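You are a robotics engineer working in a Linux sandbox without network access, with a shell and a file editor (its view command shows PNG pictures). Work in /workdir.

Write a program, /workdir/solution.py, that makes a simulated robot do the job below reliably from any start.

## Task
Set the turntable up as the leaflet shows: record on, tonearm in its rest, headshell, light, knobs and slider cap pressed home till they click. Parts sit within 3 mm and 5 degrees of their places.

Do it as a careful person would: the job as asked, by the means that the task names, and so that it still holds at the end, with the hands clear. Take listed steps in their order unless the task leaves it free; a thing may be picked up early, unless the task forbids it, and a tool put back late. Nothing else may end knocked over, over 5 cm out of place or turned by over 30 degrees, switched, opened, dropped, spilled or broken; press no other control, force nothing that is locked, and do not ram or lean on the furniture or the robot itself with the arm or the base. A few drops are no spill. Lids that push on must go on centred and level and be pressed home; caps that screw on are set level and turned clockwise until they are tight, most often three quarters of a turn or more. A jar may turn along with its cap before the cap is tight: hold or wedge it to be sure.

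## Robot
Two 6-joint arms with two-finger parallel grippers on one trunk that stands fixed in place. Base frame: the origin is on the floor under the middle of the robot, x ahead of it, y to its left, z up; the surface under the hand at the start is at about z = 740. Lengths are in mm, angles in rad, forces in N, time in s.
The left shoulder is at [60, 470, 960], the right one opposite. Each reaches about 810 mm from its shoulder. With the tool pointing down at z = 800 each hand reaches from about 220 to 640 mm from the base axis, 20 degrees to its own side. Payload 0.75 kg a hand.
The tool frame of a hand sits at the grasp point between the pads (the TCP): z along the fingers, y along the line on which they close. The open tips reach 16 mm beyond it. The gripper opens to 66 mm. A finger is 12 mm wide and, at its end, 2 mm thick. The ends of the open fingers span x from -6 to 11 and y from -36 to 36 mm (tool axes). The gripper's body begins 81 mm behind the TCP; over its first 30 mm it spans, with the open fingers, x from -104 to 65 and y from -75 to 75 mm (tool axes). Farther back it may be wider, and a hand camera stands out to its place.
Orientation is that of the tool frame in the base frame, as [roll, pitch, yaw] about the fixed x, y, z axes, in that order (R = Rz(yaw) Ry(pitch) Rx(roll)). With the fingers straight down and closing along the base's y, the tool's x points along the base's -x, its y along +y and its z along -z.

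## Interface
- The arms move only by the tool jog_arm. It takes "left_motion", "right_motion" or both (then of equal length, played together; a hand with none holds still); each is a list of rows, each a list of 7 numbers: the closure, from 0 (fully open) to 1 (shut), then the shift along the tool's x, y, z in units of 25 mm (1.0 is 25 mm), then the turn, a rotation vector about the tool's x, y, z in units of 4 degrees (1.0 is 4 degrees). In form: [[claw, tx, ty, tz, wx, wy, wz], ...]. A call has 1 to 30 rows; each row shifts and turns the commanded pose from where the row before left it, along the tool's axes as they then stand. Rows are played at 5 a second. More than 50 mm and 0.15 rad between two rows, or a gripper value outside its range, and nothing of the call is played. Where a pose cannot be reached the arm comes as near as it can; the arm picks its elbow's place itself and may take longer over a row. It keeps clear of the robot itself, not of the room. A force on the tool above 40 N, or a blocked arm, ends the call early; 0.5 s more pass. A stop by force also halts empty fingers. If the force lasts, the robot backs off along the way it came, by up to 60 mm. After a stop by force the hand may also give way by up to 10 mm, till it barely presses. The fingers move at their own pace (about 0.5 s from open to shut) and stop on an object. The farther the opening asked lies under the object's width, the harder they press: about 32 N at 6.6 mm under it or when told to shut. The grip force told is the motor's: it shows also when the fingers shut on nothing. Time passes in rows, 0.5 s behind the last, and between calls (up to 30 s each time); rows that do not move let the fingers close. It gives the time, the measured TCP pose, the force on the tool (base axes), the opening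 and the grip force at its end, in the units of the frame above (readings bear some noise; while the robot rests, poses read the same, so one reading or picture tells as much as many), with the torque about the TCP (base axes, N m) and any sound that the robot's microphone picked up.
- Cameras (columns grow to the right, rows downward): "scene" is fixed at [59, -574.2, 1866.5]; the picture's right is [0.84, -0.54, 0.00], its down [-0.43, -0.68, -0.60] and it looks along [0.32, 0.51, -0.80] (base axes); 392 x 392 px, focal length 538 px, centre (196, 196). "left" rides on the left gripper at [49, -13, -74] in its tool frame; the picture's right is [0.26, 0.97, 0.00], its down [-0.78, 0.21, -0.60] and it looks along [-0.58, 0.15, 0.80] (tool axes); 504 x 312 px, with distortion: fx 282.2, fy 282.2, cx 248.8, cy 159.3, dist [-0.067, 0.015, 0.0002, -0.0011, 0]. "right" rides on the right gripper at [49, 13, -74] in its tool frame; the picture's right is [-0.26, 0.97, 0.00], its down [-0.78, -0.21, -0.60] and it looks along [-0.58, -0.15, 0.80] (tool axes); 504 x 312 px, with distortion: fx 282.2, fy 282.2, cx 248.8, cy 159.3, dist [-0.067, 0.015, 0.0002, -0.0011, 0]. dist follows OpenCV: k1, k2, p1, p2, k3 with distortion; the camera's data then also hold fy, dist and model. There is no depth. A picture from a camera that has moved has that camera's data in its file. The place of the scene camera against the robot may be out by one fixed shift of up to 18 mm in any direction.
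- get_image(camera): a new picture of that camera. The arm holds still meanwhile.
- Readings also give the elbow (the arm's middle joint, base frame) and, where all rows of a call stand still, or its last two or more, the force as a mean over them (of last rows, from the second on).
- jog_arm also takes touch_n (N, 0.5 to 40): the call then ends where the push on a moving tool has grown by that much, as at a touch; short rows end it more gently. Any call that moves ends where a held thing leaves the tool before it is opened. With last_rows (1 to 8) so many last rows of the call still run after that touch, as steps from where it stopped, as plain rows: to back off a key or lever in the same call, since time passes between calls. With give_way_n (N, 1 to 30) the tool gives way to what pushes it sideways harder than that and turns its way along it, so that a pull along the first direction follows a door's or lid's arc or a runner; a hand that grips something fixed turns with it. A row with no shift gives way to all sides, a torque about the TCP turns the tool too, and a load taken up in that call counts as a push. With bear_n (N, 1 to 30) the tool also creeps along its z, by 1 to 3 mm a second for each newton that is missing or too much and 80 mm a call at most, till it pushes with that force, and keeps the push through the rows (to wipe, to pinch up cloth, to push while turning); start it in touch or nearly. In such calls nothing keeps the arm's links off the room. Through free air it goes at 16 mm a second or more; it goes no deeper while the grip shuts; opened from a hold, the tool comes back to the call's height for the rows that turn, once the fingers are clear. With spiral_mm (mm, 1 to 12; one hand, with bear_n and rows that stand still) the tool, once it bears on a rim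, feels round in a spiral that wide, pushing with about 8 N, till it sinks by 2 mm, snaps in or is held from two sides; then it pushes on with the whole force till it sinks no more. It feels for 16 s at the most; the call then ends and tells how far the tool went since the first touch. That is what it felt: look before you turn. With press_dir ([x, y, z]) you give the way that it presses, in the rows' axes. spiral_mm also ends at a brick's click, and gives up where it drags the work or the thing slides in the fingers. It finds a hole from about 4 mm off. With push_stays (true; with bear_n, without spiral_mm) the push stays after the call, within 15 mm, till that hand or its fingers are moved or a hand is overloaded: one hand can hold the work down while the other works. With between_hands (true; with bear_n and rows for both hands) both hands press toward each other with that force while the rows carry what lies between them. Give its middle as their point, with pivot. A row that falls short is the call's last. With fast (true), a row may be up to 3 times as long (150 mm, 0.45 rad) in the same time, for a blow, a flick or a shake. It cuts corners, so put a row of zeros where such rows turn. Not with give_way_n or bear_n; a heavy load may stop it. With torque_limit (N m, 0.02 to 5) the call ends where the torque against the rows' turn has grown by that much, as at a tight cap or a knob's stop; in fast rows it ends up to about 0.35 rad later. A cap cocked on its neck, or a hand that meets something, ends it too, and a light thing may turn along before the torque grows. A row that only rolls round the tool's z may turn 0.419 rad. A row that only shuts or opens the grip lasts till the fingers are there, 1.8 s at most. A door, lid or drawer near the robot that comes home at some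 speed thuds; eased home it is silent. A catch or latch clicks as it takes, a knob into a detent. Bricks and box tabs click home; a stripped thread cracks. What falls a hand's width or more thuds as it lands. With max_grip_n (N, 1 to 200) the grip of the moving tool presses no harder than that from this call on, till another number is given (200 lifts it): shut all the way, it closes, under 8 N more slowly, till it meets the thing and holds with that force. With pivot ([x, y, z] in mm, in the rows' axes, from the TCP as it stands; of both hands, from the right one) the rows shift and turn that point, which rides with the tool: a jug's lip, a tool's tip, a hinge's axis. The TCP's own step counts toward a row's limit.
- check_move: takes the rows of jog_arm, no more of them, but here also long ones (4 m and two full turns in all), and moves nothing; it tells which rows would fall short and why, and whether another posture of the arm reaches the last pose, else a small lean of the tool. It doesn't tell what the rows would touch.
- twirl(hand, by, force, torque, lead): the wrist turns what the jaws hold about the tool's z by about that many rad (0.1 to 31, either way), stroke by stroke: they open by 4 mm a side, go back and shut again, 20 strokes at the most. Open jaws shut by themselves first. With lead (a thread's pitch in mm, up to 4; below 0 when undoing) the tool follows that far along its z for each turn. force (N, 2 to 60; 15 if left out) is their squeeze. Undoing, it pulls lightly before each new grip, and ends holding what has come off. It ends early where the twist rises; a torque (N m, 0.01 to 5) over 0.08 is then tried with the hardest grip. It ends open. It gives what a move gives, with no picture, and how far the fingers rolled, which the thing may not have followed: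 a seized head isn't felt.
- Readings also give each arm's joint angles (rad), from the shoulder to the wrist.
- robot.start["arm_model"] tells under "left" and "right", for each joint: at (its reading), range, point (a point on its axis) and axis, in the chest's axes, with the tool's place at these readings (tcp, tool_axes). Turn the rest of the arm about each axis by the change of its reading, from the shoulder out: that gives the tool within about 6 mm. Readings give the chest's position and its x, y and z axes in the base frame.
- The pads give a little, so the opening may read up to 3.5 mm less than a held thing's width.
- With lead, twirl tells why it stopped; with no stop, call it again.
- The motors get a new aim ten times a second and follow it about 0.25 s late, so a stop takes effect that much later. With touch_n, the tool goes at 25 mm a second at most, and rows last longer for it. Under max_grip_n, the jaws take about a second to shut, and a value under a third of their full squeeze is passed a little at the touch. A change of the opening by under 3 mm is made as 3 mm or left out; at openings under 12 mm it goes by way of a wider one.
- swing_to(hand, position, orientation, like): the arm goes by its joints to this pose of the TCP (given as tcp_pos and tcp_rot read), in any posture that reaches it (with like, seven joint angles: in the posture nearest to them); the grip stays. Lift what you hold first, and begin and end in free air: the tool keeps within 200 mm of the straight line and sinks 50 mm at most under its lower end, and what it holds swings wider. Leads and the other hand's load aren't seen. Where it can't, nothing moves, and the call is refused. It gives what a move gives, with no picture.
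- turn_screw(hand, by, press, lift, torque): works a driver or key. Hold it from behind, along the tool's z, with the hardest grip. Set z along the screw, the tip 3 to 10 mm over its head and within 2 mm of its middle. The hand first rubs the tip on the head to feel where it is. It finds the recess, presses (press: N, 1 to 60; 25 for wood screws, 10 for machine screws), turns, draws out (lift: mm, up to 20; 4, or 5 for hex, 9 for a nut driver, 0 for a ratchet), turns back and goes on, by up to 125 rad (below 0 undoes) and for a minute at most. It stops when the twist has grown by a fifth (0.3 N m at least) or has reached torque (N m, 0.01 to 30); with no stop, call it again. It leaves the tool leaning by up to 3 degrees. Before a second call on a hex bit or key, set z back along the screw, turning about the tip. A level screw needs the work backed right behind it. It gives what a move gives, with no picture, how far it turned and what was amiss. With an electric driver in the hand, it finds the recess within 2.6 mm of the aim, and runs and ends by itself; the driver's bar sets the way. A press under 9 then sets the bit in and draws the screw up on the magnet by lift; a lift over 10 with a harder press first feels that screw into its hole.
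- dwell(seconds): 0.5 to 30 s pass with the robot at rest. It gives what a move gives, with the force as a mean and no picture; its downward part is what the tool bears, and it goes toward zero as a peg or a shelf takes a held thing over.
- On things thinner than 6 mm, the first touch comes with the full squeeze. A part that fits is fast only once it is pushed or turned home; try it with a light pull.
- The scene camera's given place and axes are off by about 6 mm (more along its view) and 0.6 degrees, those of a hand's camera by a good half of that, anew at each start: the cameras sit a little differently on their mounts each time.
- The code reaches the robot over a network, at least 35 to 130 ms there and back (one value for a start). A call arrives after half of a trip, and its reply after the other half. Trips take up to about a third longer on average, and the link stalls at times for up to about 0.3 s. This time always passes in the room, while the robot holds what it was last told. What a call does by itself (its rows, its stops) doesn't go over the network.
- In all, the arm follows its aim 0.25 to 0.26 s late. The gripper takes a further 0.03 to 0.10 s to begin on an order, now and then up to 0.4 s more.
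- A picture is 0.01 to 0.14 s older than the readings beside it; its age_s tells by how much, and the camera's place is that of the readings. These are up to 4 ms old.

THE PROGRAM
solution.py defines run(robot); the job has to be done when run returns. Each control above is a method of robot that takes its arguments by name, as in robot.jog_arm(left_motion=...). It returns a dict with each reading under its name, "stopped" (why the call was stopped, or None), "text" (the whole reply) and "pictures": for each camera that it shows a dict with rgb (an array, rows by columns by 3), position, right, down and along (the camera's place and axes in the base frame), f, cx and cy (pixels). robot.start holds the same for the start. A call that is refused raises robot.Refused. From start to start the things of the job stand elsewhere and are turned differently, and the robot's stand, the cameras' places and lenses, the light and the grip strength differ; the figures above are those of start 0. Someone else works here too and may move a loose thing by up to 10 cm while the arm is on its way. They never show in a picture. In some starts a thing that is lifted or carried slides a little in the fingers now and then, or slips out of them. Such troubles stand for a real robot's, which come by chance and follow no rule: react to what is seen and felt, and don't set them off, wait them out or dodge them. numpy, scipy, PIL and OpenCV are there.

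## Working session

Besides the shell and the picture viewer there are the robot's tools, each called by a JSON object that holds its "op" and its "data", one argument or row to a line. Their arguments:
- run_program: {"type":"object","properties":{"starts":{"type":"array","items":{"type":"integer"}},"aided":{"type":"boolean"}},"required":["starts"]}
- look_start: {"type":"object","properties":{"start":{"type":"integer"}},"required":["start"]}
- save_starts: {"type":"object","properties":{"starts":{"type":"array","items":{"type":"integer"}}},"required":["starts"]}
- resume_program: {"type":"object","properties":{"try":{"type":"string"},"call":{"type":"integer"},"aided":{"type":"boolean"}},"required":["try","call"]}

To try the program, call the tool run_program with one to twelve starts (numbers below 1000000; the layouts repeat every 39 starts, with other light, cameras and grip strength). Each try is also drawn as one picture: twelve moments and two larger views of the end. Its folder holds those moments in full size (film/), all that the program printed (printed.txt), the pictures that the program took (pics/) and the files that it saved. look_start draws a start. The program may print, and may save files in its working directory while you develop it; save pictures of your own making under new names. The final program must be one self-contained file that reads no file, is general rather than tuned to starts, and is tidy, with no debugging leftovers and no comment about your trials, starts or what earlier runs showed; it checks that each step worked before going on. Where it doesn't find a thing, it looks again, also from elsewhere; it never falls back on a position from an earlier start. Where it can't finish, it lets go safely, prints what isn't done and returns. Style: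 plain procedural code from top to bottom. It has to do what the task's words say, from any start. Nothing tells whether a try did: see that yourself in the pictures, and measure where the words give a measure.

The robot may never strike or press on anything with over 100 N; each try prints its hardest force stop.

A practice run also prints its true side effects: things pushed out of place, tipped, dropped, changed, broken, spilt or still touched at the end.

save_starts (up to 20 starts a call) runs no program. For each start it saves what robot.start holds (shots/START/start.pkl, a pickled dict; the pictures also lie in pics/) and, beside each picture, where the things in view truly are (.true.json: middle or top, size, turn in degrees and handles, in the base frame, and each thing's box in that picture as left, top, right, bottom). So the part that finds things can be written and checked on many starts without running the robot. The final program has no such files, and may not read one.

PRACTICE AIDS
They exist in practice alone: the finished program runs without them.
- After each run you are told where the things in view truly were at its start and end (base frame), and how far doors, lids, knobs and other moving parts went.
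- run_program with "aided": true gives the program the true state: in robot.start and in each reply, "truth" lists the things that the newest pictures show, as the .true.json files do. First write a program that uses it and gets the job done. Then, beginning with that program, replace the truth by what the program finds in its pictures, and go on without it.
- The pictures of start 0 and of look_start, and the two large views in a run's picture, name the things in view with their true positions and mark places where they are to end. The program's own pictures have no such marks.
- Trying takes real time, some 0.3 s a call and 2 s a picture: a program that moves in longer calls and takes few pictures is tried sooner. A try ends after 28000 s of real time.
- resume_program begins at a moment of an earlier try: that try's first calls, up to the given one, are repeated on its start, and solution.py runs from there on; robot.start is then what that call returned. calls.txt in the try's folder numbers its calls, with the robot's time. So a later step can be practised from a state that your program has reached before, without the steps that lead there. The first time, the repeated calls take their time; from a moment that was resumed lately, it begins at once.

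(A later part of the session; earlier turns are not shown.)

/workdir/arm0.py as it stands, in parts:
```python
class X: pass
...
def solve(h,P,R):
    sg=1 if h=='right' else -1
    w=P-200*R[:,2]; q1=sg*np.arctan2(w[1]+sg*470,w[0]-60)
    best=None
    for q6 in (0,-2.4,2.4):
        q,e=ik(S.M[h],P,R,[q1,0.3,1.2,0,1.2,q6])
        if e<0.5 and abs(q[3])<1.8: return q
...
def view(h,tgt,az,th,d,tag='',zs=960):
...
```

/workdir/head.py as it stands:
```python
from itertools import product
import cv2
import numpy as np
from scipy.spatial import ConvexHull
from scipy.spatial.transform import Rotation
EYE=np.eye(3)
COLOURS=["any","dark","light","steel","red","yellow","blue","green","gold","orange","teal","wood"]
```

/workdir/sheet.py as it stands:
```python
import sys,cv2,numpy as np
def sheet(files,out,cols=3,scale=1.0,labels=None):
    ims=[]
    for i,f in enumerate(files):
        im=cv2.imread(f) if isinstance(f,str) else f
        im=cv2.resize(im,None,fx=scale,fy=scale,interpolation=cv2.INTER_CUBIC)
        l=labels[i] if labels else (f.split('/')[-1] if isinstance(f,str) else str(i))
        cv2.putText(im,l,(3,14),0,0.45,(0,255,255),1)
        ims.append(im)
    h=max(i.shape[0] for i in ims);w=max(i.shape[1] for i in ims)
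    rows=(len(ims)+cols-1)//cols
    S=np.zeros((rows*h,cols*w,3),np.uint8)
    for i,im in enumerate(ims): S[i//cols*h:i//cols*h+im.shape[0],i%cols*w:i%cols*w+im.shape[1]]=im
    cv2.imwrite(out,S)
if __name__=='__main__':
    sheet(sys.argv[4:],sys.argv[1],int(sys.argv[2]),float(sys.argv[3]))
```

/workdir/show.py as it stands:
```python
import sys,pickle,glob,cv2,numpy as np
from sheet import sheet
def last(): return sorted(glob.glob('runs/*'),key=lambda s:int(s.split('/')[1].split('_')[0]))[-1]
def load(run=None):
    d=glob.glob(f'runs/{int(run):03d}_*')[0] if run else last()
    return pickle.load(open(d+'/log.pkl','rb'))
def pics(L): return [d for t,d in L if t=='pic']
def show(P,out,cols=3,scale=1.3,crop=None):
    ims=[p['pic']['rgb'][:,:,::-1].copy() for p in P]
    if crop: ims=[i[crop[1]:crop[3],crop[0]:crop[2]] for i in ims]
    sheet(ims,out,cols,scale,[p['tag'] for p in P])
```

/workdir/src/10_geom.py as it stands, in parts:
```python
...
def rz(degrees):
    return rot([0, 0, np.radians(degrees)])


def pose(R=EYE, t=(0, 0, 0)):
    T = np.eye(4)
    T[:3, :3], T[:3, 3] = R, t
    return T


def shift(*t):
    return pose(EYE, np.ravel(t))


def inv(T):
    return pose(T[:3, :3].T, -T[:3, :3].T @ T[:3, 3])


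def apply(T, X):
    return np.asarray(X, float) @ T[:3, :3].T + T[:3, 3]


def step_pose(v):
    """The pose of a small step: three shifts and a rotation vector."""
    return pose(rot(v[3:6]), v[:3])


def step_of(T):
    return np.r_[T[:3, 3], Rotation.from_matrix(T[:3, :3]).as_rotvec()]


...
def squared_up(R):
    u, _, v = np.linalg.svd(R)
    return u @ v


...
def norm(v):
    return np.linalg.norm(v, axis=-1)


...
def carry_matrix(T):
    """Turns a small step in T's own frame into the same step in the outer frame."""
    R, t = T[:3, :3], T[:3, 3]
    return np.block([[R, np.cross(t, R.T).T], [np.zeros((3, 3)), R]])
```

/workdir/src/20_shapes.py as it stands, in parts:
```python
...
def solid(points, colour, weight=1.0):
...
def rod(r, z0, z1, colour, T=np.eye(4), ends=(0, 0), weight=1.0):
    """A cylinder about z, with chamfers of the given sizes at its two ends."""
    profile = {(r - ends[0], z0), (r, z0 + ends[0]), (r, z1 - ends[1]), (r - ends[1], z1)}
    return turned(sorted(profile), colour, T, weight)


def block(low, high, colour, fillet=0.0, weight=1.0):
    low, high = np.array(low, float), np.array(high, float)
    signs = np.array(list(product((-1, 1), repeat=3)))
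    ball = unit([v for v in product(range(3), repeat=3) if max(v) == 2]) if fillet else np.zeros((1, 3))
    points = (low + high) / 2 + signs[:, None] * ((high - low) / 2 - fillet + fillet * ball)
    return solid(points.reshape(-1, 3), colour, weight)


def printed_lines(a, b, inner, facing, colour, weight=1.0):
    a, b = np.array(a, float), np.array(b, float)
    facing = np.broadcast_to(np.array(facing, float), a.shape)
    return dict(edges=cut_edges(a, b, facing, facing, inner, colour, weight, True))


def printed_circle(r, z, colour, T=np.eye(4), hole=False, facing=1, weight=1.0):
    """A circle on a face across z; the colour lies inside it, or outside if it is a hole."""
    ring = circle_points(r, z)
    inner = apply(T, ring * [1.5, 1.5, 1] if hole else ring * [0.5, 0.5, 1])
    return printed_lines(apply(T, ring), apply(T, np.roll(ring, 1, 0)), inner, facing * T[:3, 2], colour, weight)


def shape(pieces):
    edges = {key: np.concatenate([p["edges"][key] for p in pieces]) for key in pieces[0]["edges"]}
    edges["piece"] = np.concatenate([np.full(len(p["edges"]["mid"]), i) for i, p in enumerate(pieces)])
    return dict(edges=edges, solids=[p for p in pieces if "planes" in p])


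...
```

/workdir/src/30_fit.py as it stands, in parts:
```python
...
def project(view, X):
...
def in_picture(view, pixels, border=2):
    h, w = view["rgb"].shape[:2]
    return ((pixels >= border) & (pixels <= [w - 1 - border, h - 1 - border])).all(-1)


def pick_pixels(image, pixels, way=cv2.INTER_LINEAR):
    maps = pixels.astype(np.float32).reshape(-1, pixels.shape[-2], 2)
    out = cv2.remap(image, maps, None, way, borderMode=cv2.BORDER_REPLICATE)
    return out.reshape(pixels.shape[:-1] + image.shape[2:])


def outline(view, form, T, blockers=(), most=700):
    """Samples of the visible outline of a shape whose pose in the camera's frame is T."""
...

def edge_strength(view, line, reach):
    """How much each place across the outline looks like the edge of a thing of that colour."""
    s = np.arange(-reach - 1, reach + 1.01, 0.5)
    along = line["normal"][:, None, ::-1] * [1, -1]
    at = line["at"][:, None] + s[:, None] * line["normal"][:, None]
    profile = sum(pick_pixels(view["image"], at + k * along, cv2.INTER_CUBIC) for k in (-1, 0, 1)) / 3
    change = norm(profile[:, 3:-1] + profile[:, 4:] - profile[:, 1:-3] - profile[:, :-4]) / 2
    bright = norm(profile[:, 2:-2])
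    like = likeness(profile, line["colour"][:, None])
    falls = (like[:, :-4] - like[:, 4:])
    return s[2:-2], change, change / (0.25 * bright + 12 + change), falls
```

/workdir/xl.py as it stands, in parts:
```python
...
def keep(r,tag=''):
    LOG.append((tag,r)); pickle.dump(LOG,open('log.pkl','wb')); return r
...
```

```bash
cd /workdir/src; python3 - <<'E'
s=open('30_fit.py').read()
s=s[:s.index('def edge_strength')]
s+='''def tint(rgb):
    """Redness, yellowness and the logarithm of brightness."""
    r, g, b = np.moveaxis(np.maximum(rgb, 0), -1, 0)
    level = (r + g + b) / 3 + 25
    return np.stack([(r - g) / level, ((r + g) / 2 - b) / level, np.log(level - 15)], -1)


def edge_score(change, level, tint_change, colour):
    """How much a change of colour, from inside to outside, looks like the edge of that colour."""
    size = norm(change)
    hint = TINTS[colour]
    gate = np.clip(hint[..., 3] - 6 * (tint_change * hint[..., :3]).sum(-1), 0.03, 1)
    return gate * size / (size + 0.2 * level + 10)


def edge_candidates(view, line, reach):
    """Offsets and scores of the edges that lie across each sample of an outline."""
    s = np.arange(-reach - 1.5, reach + 1.51, 0.5)
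    along = line["normal"][:, None, ::-1] * [1, -1]
    at = line["at"][:, None] + s[:, None] * line["normal"][:, None]
    profile = sum(pick_pixels(view["image"], at + k * along, cv2.INTER_CUBIC) for k in (-1, 0, 1)) / 3
    change = (profile[:, 3:-1] + profile[:, 4:] - profile[:, 1:-3] - profile[:, :-4]) * 0.6
    tints = tint(profile)
    score = edge_score(change, norm(profile[:, 2:-2]), tints[:, 4:] - tints[:, :-4], line["colour"][:, None])
    size = norm(change)
    before, here, after = size[:, :-2], size[:, 1:-1], size[:, 2:]
    peak = (here >= before) & (here > after)
    offset = s[3:-3] + 0.25 * (before - after) / np.minimum(before - 2 * here + after, -1e-6) * peak
    return offset, score[:, 1:-1] * peak


def pixel_motion(view, T, X):
    """How the pictures of points move with a small step of their shape."""
    at = project(view, apply(T, X))
    ways = [np.broadcast_to(a, X.shape) for a in EYE] + [np.cross(a, X) for a in EYE]
    return np.stack([(project(view, apply(T, X + 1e-3 * way)) - at) * 1e3 for way in ways], -1)


def search(view, form, T, spread, blockers=(), tries=2500, keep=1):
    """The best poses near T, drawn at random with the given spread and narrowed down."""
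    line = outline(view, form, T, blockers, most=160)
    if len(line["X"]) < 12:
        return [T]
    if "slopes" not in view:
        soft = cv2.GaussianBlur(view["image"], (0, 0), 1.1)
        both = np.dstack([soft, tint(soft)])
        view["slopes"] = 3 * np.gradient(both, axis=1), 3 * np.gradient(both, axis=0), norm(soft)
    dx, dy, level = view["slopes"]
    motion = pixel_motion(view, T, line["X"]) @ spread
    nx, ny = line["normal"].T[:, None, :, None].astype(np.float32)

    def rate(z):
        at = np.rint(line["at"] + np.einsum("nij,kj->kni", motion, z)).astype(int)
        seen = in_picture(view, at)
        u, v = np.moveaxis(at * seen[..., None], -1, 0)
        change = dx[v, u] * nx + dy[v, u] * ny
        score = edge_score(change[..., :3], level[v, u], change[..., 3:], line["colour"])
        return np.where(seen, score, 0.1) @ line["weight"] / line["weight"].sum() - 0.004 * (z * z).sum(1)

    rng = np.random.default_rng(0)
    z = rng.normal(size=(tries, spread.shape[1]))
    score = np.concatenate([rate(part) for part in np.array_split(z, tries // 400 + 1)])
    best = np.argsort(-score)[:12]
    z, score = z[best], score[best]
    for size in (0.4, 0.25, 0.15, 0.1, 0.05):
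        trial = z[:, None] + size * rng.normal(size=(len(z), 30, z.shape[1]))
        trial[:, 0] = z
        rating = rate(trial.reshape(-1, z.shape[1])).reshape(len(z), -1)
        z, score = trial[np.arange(len(z)), rating.argmax(1)], rating.max(1)
    found = []
    for k in np.argsort(-score):
        if all(norm(motion @ (z[k] - other)).mean() > 3 for other in found):
            found.append(z[k])
    return [T @ step_pose(spread @ x) for x in found[:keep]]


def refine(view, form, T, prior, spread, blockers=(), widths=(2.5, 1.2, 0.7)):
    """Draws the shape's outline onto the picture's edges. Steps from the prior pose are spread @ z."""
    z = np.linalg.lstsq(spread, step_of(inv(prior) @ T), rcond=None)[0]
    result = dict(T=T, support=0.0, count=0, evidence=0.0, information=np.zeros((6, 6)))
    for width in widths:
        T = prior @ step_pose(spread @ z)
        line = outline(view, form, T, blockers)
        if len(line["X"]) < 10:
            return dict(result, support=0.0, evidence=0.0)
        offset, score = edge_candidates(view, line, np.ceil(2.5 * width))
        J = np.einsum("ni,nij->nj", line["normal"], pixel_motion(view, T, line["X"]))
        A, z0, rows = J @ spread, z, np.arange(len(J))
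        for w in (width, width, 0.8 * width, 0.7 * width, 0.7 * width):
            miss = offset - (A @ (z - z0))[:, None]
            likely = score ** 2 * np.exp(-0.5 * (miss / w) ** 2)
            best = likely.argmax(1)
            weight = line["weight"] * likely[rows, best] / (likely[rows, best] + 0.06) / (EDGE_NOISE * max(w, 0.6)) ** 2
            z = z + np.linalg.solve((A.T * weight) @ A + np.eye(len(z)), (A.T * weight) @ miss[rows, best] - z)
        hit = (score * (np.abs(offset - (A @ (z - z0))[:, None]) < 1.0)).max(1)
        good = np.clip((hit - 0.1) / 0.2, 0, 1)
        result = dict(T=prior @ step_pose(spread @ z), support=good @ line["weight"] / line["weight"].sum(),
                      count=len(J), evidence=(good - 0.4) @ line["weight"], information=(J.T * weight) @ J,
                      line=line, good=good, miss=miss[rows, best], surprise=norm(z))
    return result


def fit(view, form, T, spread, blockers=(), tries=2500, keep=2):
    """The pose of a shape in the camera's frame, from a guess T that is known to within the spread."""
    starts = search(view, form, T, spread, blockers, tries, keep)
    return max((refine(view, form, start, T, spread, blockers) for start in starts), key=lambda r: r["evidence"])


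'''
open('30_fit.py','w').write(s)
E
cd ..; cat >> head.py <<'E'
TINTS=np.array([[0,0,0,1],[0,0,-.6,.2],[0,0,.6,.2],[-.3,-1,0,.55],[1,0,0,.1],[0,1,0,.1],[-.3,-1,0,.1],[-1,0,0,.1],[.3,1,0,.15],[1,.4,0,.1],[-1,-.5,0,.1],[1,.6,0,.3]],np.float32)
EDGE_NOISE=1.5
E
cat > d2.py <<'E'
import pickle,json,glob,time
exec(open('head.py').read()+open('src/10_geom.py').read()+open('src/20_shapes.py').read()+open('src/30_fit.py').read())
from show import load,pics,sheet
np.set_printoptions(precision=2,suppress=True,linewidth=200)
def mkview(c):
    return dict(rgb=c['rgb'],image=c['rgb'].astype(np.float32),f=c['f'],fy=c.get('fy',c['f']),cx=c['cx']-.5,cy=c['cy']-.5,dist=np.array(c.get('dist',np.zeros(5)),float),
        T=pose(squared_up(np.c_[c['right'],c['down'],c['along']]),c['position']))
def draw(view,res,k=2,crop=None,im=None):
    if im is None: im=cv2.resize(view['rgb'][:,:,::-1],None,fx=k,fy=k,interpolation=cv2.INTER_CUBIC)
    if 'line' in res:
        at=project(view,apply(res['T'],res['line']['X']))
        for p,g in zip(at,res['good']):
            x,y=np.rint((p+.5)*k-.5).astype(int)
            cv2.circle(im,(x,y),0 if k<3 else 1,(0,255,0) if g>.5 else (255,0,255),-1)
    if crop is not None: im=im[int(crop[1]*k):int(crop[3]*k),int(crop[0]*k):int(crop[2]*k)]
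    return im
def asres(view,form,T,bl=()):
    l=outline(view,form,T,bl);return dict(T=T,line=l,good=np.ones(len(l['X'])))
def tcp(r,h): return pose(Rotation.from_euler('xyz',r[h+'_tcp_rot']).as_matrix(),r[h+'_tcp_pos'])
E
cat > basem.py <<'E'
G=dict(H=38,kx=127,ky0=70,ky1=17,ky2=-36,ro=17,ri=13.5,kr=3,kh=17,px=52,py=52,pr=19,ph=14,pinr=4.5,pinh=32,sx=-5,sy=-85,sr=10,sh=13,shole=3.5,
       ox=-70,oy=12,wr=13,wh=1,postr=5,posth=18,ry=-15,rw=9,rt=4,rh=30,ri2=6,tx=127,ty=-85,tw=4.5,tt=1.2,th=13,sl=21,sw=2,fil=4)
def basemodel(G):
    g=type('g',(),G);H=g.H;P=[block((-160,-110,0),(160,110,H),'dark',g.fil,0.5)]
    for y,c in ((g.ky0,'red'),(g.ky1,'yellow'),(g.ky2,'blue')):
        T=shift(g.kx,y,H)
        P+=[printed_circle(g.ro,0,c,T),printed_circle(g.ri,0,c,T,hole=True),rod(g.kr,0,g.kh,'any',T,(0,.6),.5)]
    T=shift(g.px,g.py,H);P+=[rod(g.pr,0,g.ph,'dark',T,(0,.7),.5),rod(g.pinr,g.ph,g.pinh,'any',T,(0,.8),.5)]
    T=shift(g.sx,g.sy,H);P+=[rod(g.sr,0,g.sh,'any',T,(0,.5)),printed_circle(g.shole,g.sh,'light',T,hole=True,weight=.5)]
    T=shift(g.ox,g.oy,H);P+=[rod(g.wr,0,g.wh,'light',T),rod(g.postr,g.wh,g.posth,'gold',T,(0,.8))]
    P+=[block((g.px-g.rw,g.ry-g.rt,H),(g.px+g.rw,g.ry+g.rt,H+g.rh),'dark',0,.5)]
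    P+=[block((g.px+s*(g.rw+g.ri2)/2-(g.rw-g.ri2)/2,g.ry-g.rt,H+g.rh),(g.px+s*(g.rw+g.ri2)/2+(g.rw-g.ri2)/2,g.ry+g.rt,81),'dark',0,.5) for s in(-1,1)]
    P+=[block((g.tx-g.tw,g.ty-g.tt,H),(g.tx+g.tw,g.ty+g.tt,H+g.th),'any',0,.5)]
    c=np.array([[1,1,0],[-1,1,0],[-1,-1,0],[1,-1,0]])*[g.sl,g.sw,0]+[g.tx,g.ty,H]
    P+=[printed_lines(c,np.roll(c,1,0),c.mean(0),(0,0,1),'dark',.5)]
    return shape(P)
def fingers(w):
    P=[]
    for s in(-1,1):
        V=np.array([(-6,0,16),(6,0,16),(-6,2,16),(6,2,16),(-24,0,-60),(32,0,-60),(-24,22,-60),(32,22,-60)],float)
        V[:,1]=s*(V[:,1]+w/2);P.append(solid(V,'dark'))
    return shape(P)
E
cat > an2.py <<'E'
exec(open('d2.py').read()+open('basem.py').read())
L=load(8);P=[p for p in pics(L) if p['cam']!='scene' and p['tag'][:3]!='gri'][2:]
b=[t for t in L[0][1]['truth'] if t['name']=='turntable base'][0];B=pose(rz(b['yaw']),[*b['centre'][:2],740])
form=basemodel(G);F=fingers(66);ims=[];R=[]
for p in P:
    v=mkview(p['pic']);T=inv(v['T'])@B;t0=time.time()
    tool=inv(v['T'])@tcp(p['r'],p['cam'])
    sp=carry_matrix(inv(T))@np.diag([6,6,6,.04,.04,.04])
    r=fit(v,form,T,sp,[(F,tool,5)],tries=5000,keep=3)
    d=step_of(T@inv(r['T']));print(p['tag'][:14],d[:3],np.degrees(d[3:]),round(r['support'],2),r['count'],round(time.time()-t0,2))
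    ims.append(draw(v,r,1.5,im=draw(v,asres(v,F,tool),1.5)));R.append(r['T'])
pickle.dump(R,open('poses8.pkl','wb'))
sheet(ims[1::8],'v/a.png',3)
E
python3 an2.py | awk 'NR%3==0'
```

```text
pivot 220 -36 [1.83 5.46 8.64] [-0.76  4.91  2.38] 0.55 384 0.15
rest 220 -36 [ 8.58 -0.72 10.02] [-3.44  3.58  3.74] 0.54 403 0.19
knobs 220 -36 [30.97  4.21  7.37] [-2.44 -3.35  3.44] 0.6 349 0.22
slider 220 -36 [20.77  4.68 -2.8 ] [-1.09  1.95  1.34] 0.72 361 0.22
post 50 30 [-16.2    1.04   4.44] [ 3.47 -0.24  2.95] 0.74 139 0.13
cal 217.287879 [ 2.97 -2.03  4.86] [-2.61  3.99  4.98] 0.52 446 0.17
cal 63.0117425 [ 5.31  6.12 -2.89] [3.57 1.78 2.62] 0.57 481 0.19
cal 276.979690 [  6.02 -11.99  -8.04] [-1.64 -2.61  0.55] 0.63 478 0.18
cal 35.4758627 [ 5.47  6.5  -2.05] [5.17 0.05 1.95] 0.5 325 0.16
cal 299.459766 [19.76 -4.06 -4.63] [ 0.54 -5.82  1.13] 0.59 422 0.18
cal 60.7379602 [ 7.1  -3.42 -4.19] [ 2.03 -2.64  2.43] 0.52 486 0.2
cal 201.332795 [ 2.28  9.78 10.04] [-0.99  4.35  5.12] 0.52 528 0.23
cal 118.350646 [21.6  -6.73 -0.67] [-4.53 -2.89 -0.21] 0.54 528 0.23
cal 202.491249 [10.86 -3.3  -6.62] [-5.7   1.57  2.11] 0.53 494 0.21
cal -90.831868 [ 10.01 -16.66  -5.27] [-0.79 -0.83  0.17] 0.58 489 0.2
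cal 105.543484 [-17.62   8.06  -0.08] [-0.18  3.31  1.32] 0.5 444 0.18
cal -91.516455 [  1.29 -17.87   1.91] [-1.47  0.76  1.61] 0.46 428 0.16
cal 195.233618 [-4.03  0.93 -0.73] [ 2.23 -0.43  0.62] 0.7 177 0.12
cal -85.471158 [ 9.24 -2.92 -5.8 ] [ 1.45 -0.91  0.1 ] 0.55 379 0.17
cal 195.508611 [ 6.25 -3.51  3.33] [ 0.68 -2.04  0.4 ] 0.74 185 0.11
cal -57.044555 [  7.99 -10.17  -9.77] [0.59 0.23 0.29] 0.51 402 0.17
cal 118.104725 [-15.75   4.03   0.77] [-0.26  2.35  0.91] 0.59 393 0.17
```

View /workdir/v/a.png

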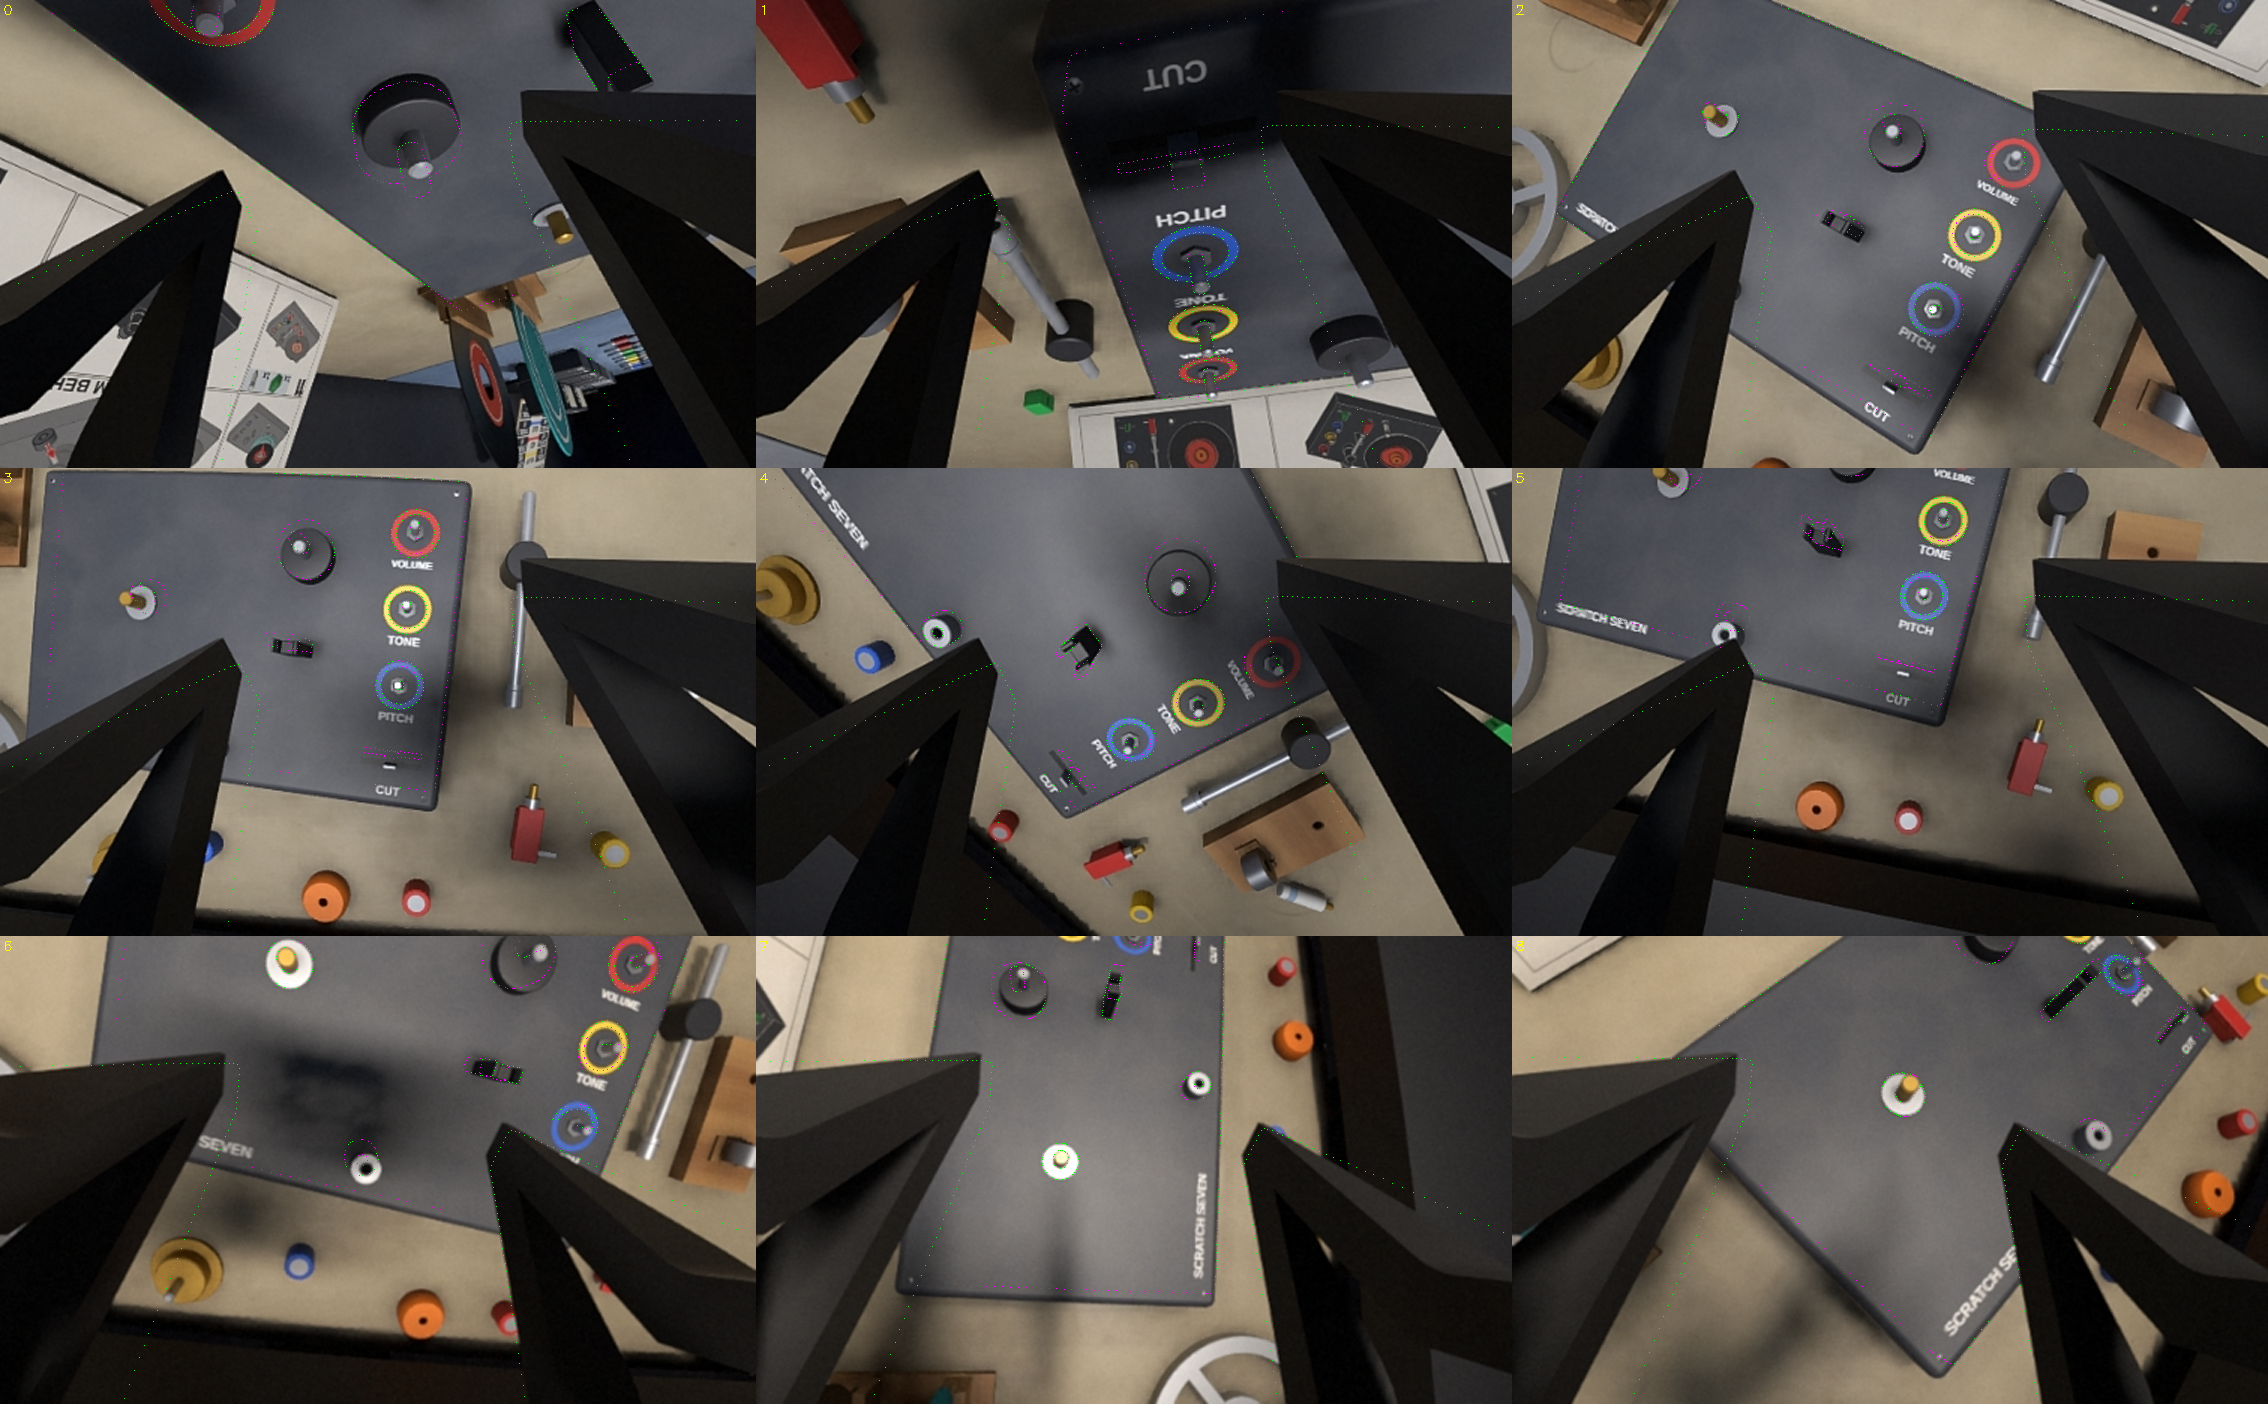

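```bash
cd /workdir; cat > ba.py <<'E'
def bboxes(form):
    e=form['edges'];n=e['piece'].max()+1
    return np.array([[np.minimum(e['mid']-e['run']/2,e['mid']+e['run']/2)[e['piece']==i].min(0),np.maximum(e['mid']-e['run']/2,e['mid']+e['run']/2)[e['piece']==i].max(0)] for i in range(n)])
def bundle(build,G,free,views,Ts,blk,widths,psig=(10,10,10,.05,.05,.05),gsig=3.,verbose=True):
    G=dict(G);Ts=list(Ts)
    for w in widths:
        form=build(G);bb=bboxes(form)
        dbb=np.array([(bboxes(build({**G,k:G[k]+.05}))-bb)/.05 for k in free])
        data=[]
        for v,T,b in zip(views,Ts,blk):
            l=outline(v,form,T,b)
            if len(l['X'])<10: data.append(None);continue
            off,sc=edge_candidates(v,l,np.ceil(2.5*w))
            J=np.einsum('ni,nij->nj',l['normal'],pixel_motion(v,T,l['X']))
            lo,hi=bb[l['piece'],0],bb[l['piece'],1];f=(l['X']-lo)/np.maximum(hi-lo,1e-6)
            dX=dbb[:,l['piece'],0]*(1-f)+dbb[:,l['piece'],1]*f
            data.append((l,off,sc,J,np.einsum('nj,knj->nk',J[:,:3],dX)))
        x=np.zeros((len(views),6));g=np.zeros(len(free))
        for it in range(6):
            H=np.eye(len(free))/gsig**2;rhs=-g/gsig**2;keep=[];res=[]
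            for i,d in enumerate(data):
                if d is None: keep.append(None);continue
                l,off,sc,J,K=d;miss=off-(J@x[i]+K@g)[:,None];ww=w*(1 if it<3 else .75)
                li=sc**2*np.exp(-.5*(miss/ww)**2);b=li.argmax(1);r=np.arange(len(b));wt=li[r,b]/(li[r,b]+.06)/ww**2;m=miss[r,b]
                P=np.diag(1/np.array(psig)**2);A=np.linalg.inv((J.T*wt)@J+P);Bm=(J.T*wt)@K;a=(J.T*wt)@m-P@x[i]
                H+=(K.T*wt)@K-Bm.T@A@Bm;rhs+=(K.T*wt)@m-Bm.T@A@a;keep.append((A,Bm,a));res.append(((wt*m*m).sum(),wt.sum(),len(wt)/ww**2))
            dg=np.linalg.solve(H,rhs);g+=dg
            for i,k in enumerate(keep):
                if k: x[i]+=k[0]@(k[2]-k[1]@dg)
        for k,d in zip(free,g): G[k]+=d
        Ts=[T@step_pose(d) for T,d in zip(Ts,x)];res=np.sum(res,0)
        if verbose: print(w,'rms',np.sqrt(res[0]/res[1]).round(3),'w',(res[1]/res[2]).round(3),'max dg',np.abs(g).max().round(2))
    print({k:round(float(G[k]),2) for k in G});print('sig',{k:round(float(s),2) for k,s in zip(free,np.sqrt(np.diag(np.linalg.inv(H)))) if s>.1})
    return G,Ts
E
cat > an3.py <<'E'
exec(open('d2.py').read()+open('basem.py').read()+open('ba.py').read())
L=load(8);P=[p for p in pics(L) if p['cam']!='scene' and p['tag'][:3]!='gri'][2:]
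Ts=pickle.load(open('poses8.pkl','rb'));F=fingers(66)
V=[mkview(p['pic']) for p in P];bl=[[(F,inv(v['T'])@tcp(p['r'],p['cam'])@shift(-2,0,0),5)] for v,p in zip(V,P)]
free=[k for k in G if k not in('fil','wh')]
G.update(ty=-90,sy=-90)
k=[i for i,p in enumerate(P) if p['tag'][:3]=='cal'];s=lambda a:[a[i] for i in k]
G,T2=bundle(basemodel,G,['kx','ky0','ky1','ky2','ro','ri','px','py','sx','sy','ox','oy','ry','tx','ty'],s(V),s(Ts),s(bl),[6,6,5,5,4,4,3,3])
G,T2=bundle(basemodel,G,free,s(V),T2,s(bl),[2,2,1.5,1.5,1,1])
form=basemodel(G)
b=[t for t in L[0][1]['truth'] if t['name']=='turntable base'][0];B=pose(rz(b['yaw']),[*b['centre'][:2],740])
R=[]
for v,b in zip(V,bl):
    T=inv(v['T'])@B;R.append(fit(v,form,T,carry_matrix(inv(T))@np.diag([6,6,6,.04,.04,.04]),b,tries=5000,keep=3))
print(np.array([r['support'] for r in R]))
k=[i for i,r in enumerate(R) if r['support']>.5]
G,T2=bundle(basemodel,G,free,s(V),[r['T'] for r in s(R)],s(bl),[2,1.5,1,1,.8])
pickle.dump((G,k,T2),open('g8.pkl','wb'))
form=basemodel(G);sheet([draw(v,refine(v,form,T,T,np.diag([1,1,1,.01,.01,.01]),b),3,(90,0,400,220)) for v,T,b in list(zip(s(V),T2,s(bl)))[1:14:3]],'v/a.png',2)
E
python3 an3.py
```

```text
6 rms 1.768 w 0.825 max dg 8.96
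6 rms 1.599 w 0.846 max dg 0.87
5 rms 1.452 w 0.842 max dg 0.16
5 rms 1.46 w 0.842 max dg 0.13
4 rms 1.311 w 0.834 max dg 0.13
4 rms 1.308 w 0.834 max dg 0.05
3 rms 1.14 w 0.82 max dg 0.1
3 rms 1.132 w 0.82 max dg 0.07
{'H': 38.0, 'kx': 126.46, 'ky0': 73.03, 'ky1': 22.56, 'ky2': -28.0, 'ro': 15.71, 'ri': 11.92, 'kr': 3.0, 'kh': 17.0, 'px': 57.73, 'py': 50.85, 'pr': 19.0, 'ph': 14.0, 'pinr': 4.5, 'pinh': 32.0, 'sx': 3.19, 'sy': -84.36, 'sr': 10.0, 'sh': 13.0, 'shole': 3.5, 'ox': -65.59, 'oy': 12.61, 'wr': 13.0, 'wh': 1.0, 'postr': 5.0, 'posth': 18.0, 'ry': -11.9, 'rw': 9.0, 'rt': 4.0, 'rh': 30.0, 'ri2': 6.0, 'tx': 126.44, 'ty': -80.57, 'tw': 4.5, 'tt': 1.2, 'th': 13.0, 'sl': 21.0, 'sw': 2.0, 'fil': 4.0}
sig {'ky0': 0.13, 'ky1': 0.12, 'ky2': 0.12, 'px': 0.13, 'py': 0.11, 'sx': 0.17, 'sy': 0.12, 'ox': 0.14, 'oy': 0.12, 'ry': 0.12, 'tx': 0.2, 'ty': 0.13}
2 rms 0.493 w 0.823 max dg 5.31
2 rms 0.478 w 0.836 max dg 3.27
1.5 rms 0.419 w 0.832 max dg 0.3
1.5 rms 0.423 w 0.833 max dg 0.08
1 rms 0.366 w 0.816 max dg 0.29
1 rms 0.365 w 0.817 max dg 0.12
{'H': 46.84, 'kx': 126.59, 'ky0': 72.75, 'ky1': 22.32, 'ky2': -28.1, 'ro': 15.67, 'ri': 11.91, 'kr': 2.57, 'kh': 14.99, 'px': 58.09, 'py': 50.6, 'pr': 17.17, 'ph': 11.67, 'pinr': 3.76, 'pinh': 26.76, 'sx': 3.55, 'sy': -84.71, 'sr': 8.99, 'sh': 12.15, 'shole': 3.29, 'ox': -65.19, 'oy': 12.39, 'wr': 12.04, 'wh': 1.0, 'postr': 4.82, 'posth': 17.22, 'ry': -11.94, 'rw': 7.78, 'rt': 3.9, 'rh': 26.35, 'ri2': 4.81, 'tx': 126.64, 'ty': -80.53, 'tw': 3.79, 'tt': 0.89, 'th': 11.7, 'sl': 20.21, 'sw': 2.06, 'fil': 4.0}
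sig {'kh': 0.1, 'pinh': 0.14, 'posth': 0.13, 'rh': 0.1, 'th': 0.18}
[0.89 0.86 0.99 0.92 0.87 0.94 0.97 0.9  0.92 0.97 0.85 0.91 0.55 0.74 0.9  1.   0.9  0.95 0.95 0.91 0.93 0.98 0.95 0.99 0.97 0.97 0.96 0.94 0.9  0.97 0.97 0.92 0.91 0.98 0.94 0.95 0.92 0.98 0.94
 0.92 0.92 0.92 0.94 0.94 0.91 0.94 0.9  0.97 0.9  0.97 0.83 0.95 0.95 0.99 0.98 0.97 0.94 0.96 0.85 0.94 0.95 1.   0.93 0.97 0.93 0.89 0.96 0.95]
2 rms 0.475 w 0.841 max dg 0.24
1.5 rms 0.425 w 0.834 max dg 0.08
1 rms 0.368 w 0.817 max dg 0.14
1 rms 0.369 w 0.817 max dg 0.05
0.8 rms 0.334 w 0.803 max dg 0.18
{'H': 47.37, 'kx': 126.61, 'ky0': 72.89, 'ky1': 22.39, 'ky2': -28.01, 'ro': 15.66, 'ri': 11.97, 'kr': 2.81, 'kh': 14.77, 'px': 58.09, 'py': 50.63, 'pr': 17.15, 'ph': 11.77, 'pinr': 3.94, 'pinh': 26.78, 'sx': 3.55, 'sy': -84.67, 'sr': 9.04, 'sh': 12.05, 'shole': 3.26, 'ox': -65.23, 'oy': 12.44, 'wr': 12.03, 'wh': 1.0, 'postr': 4.9, 'posth': 17.17, 'ry': -11.89, 'rw': 7.84, 'rt': 3.89, 'rh': 26.46, 'ri2': 4.68, 'tx': 126.71, 'ty': -80.45, 'tw': 3.92, 'tt': 0.89, 'th': 11.69, 'sl': 20.25, 'sw': 2.09, 'fil': 4.0}
sig {'th': 0.11}
```

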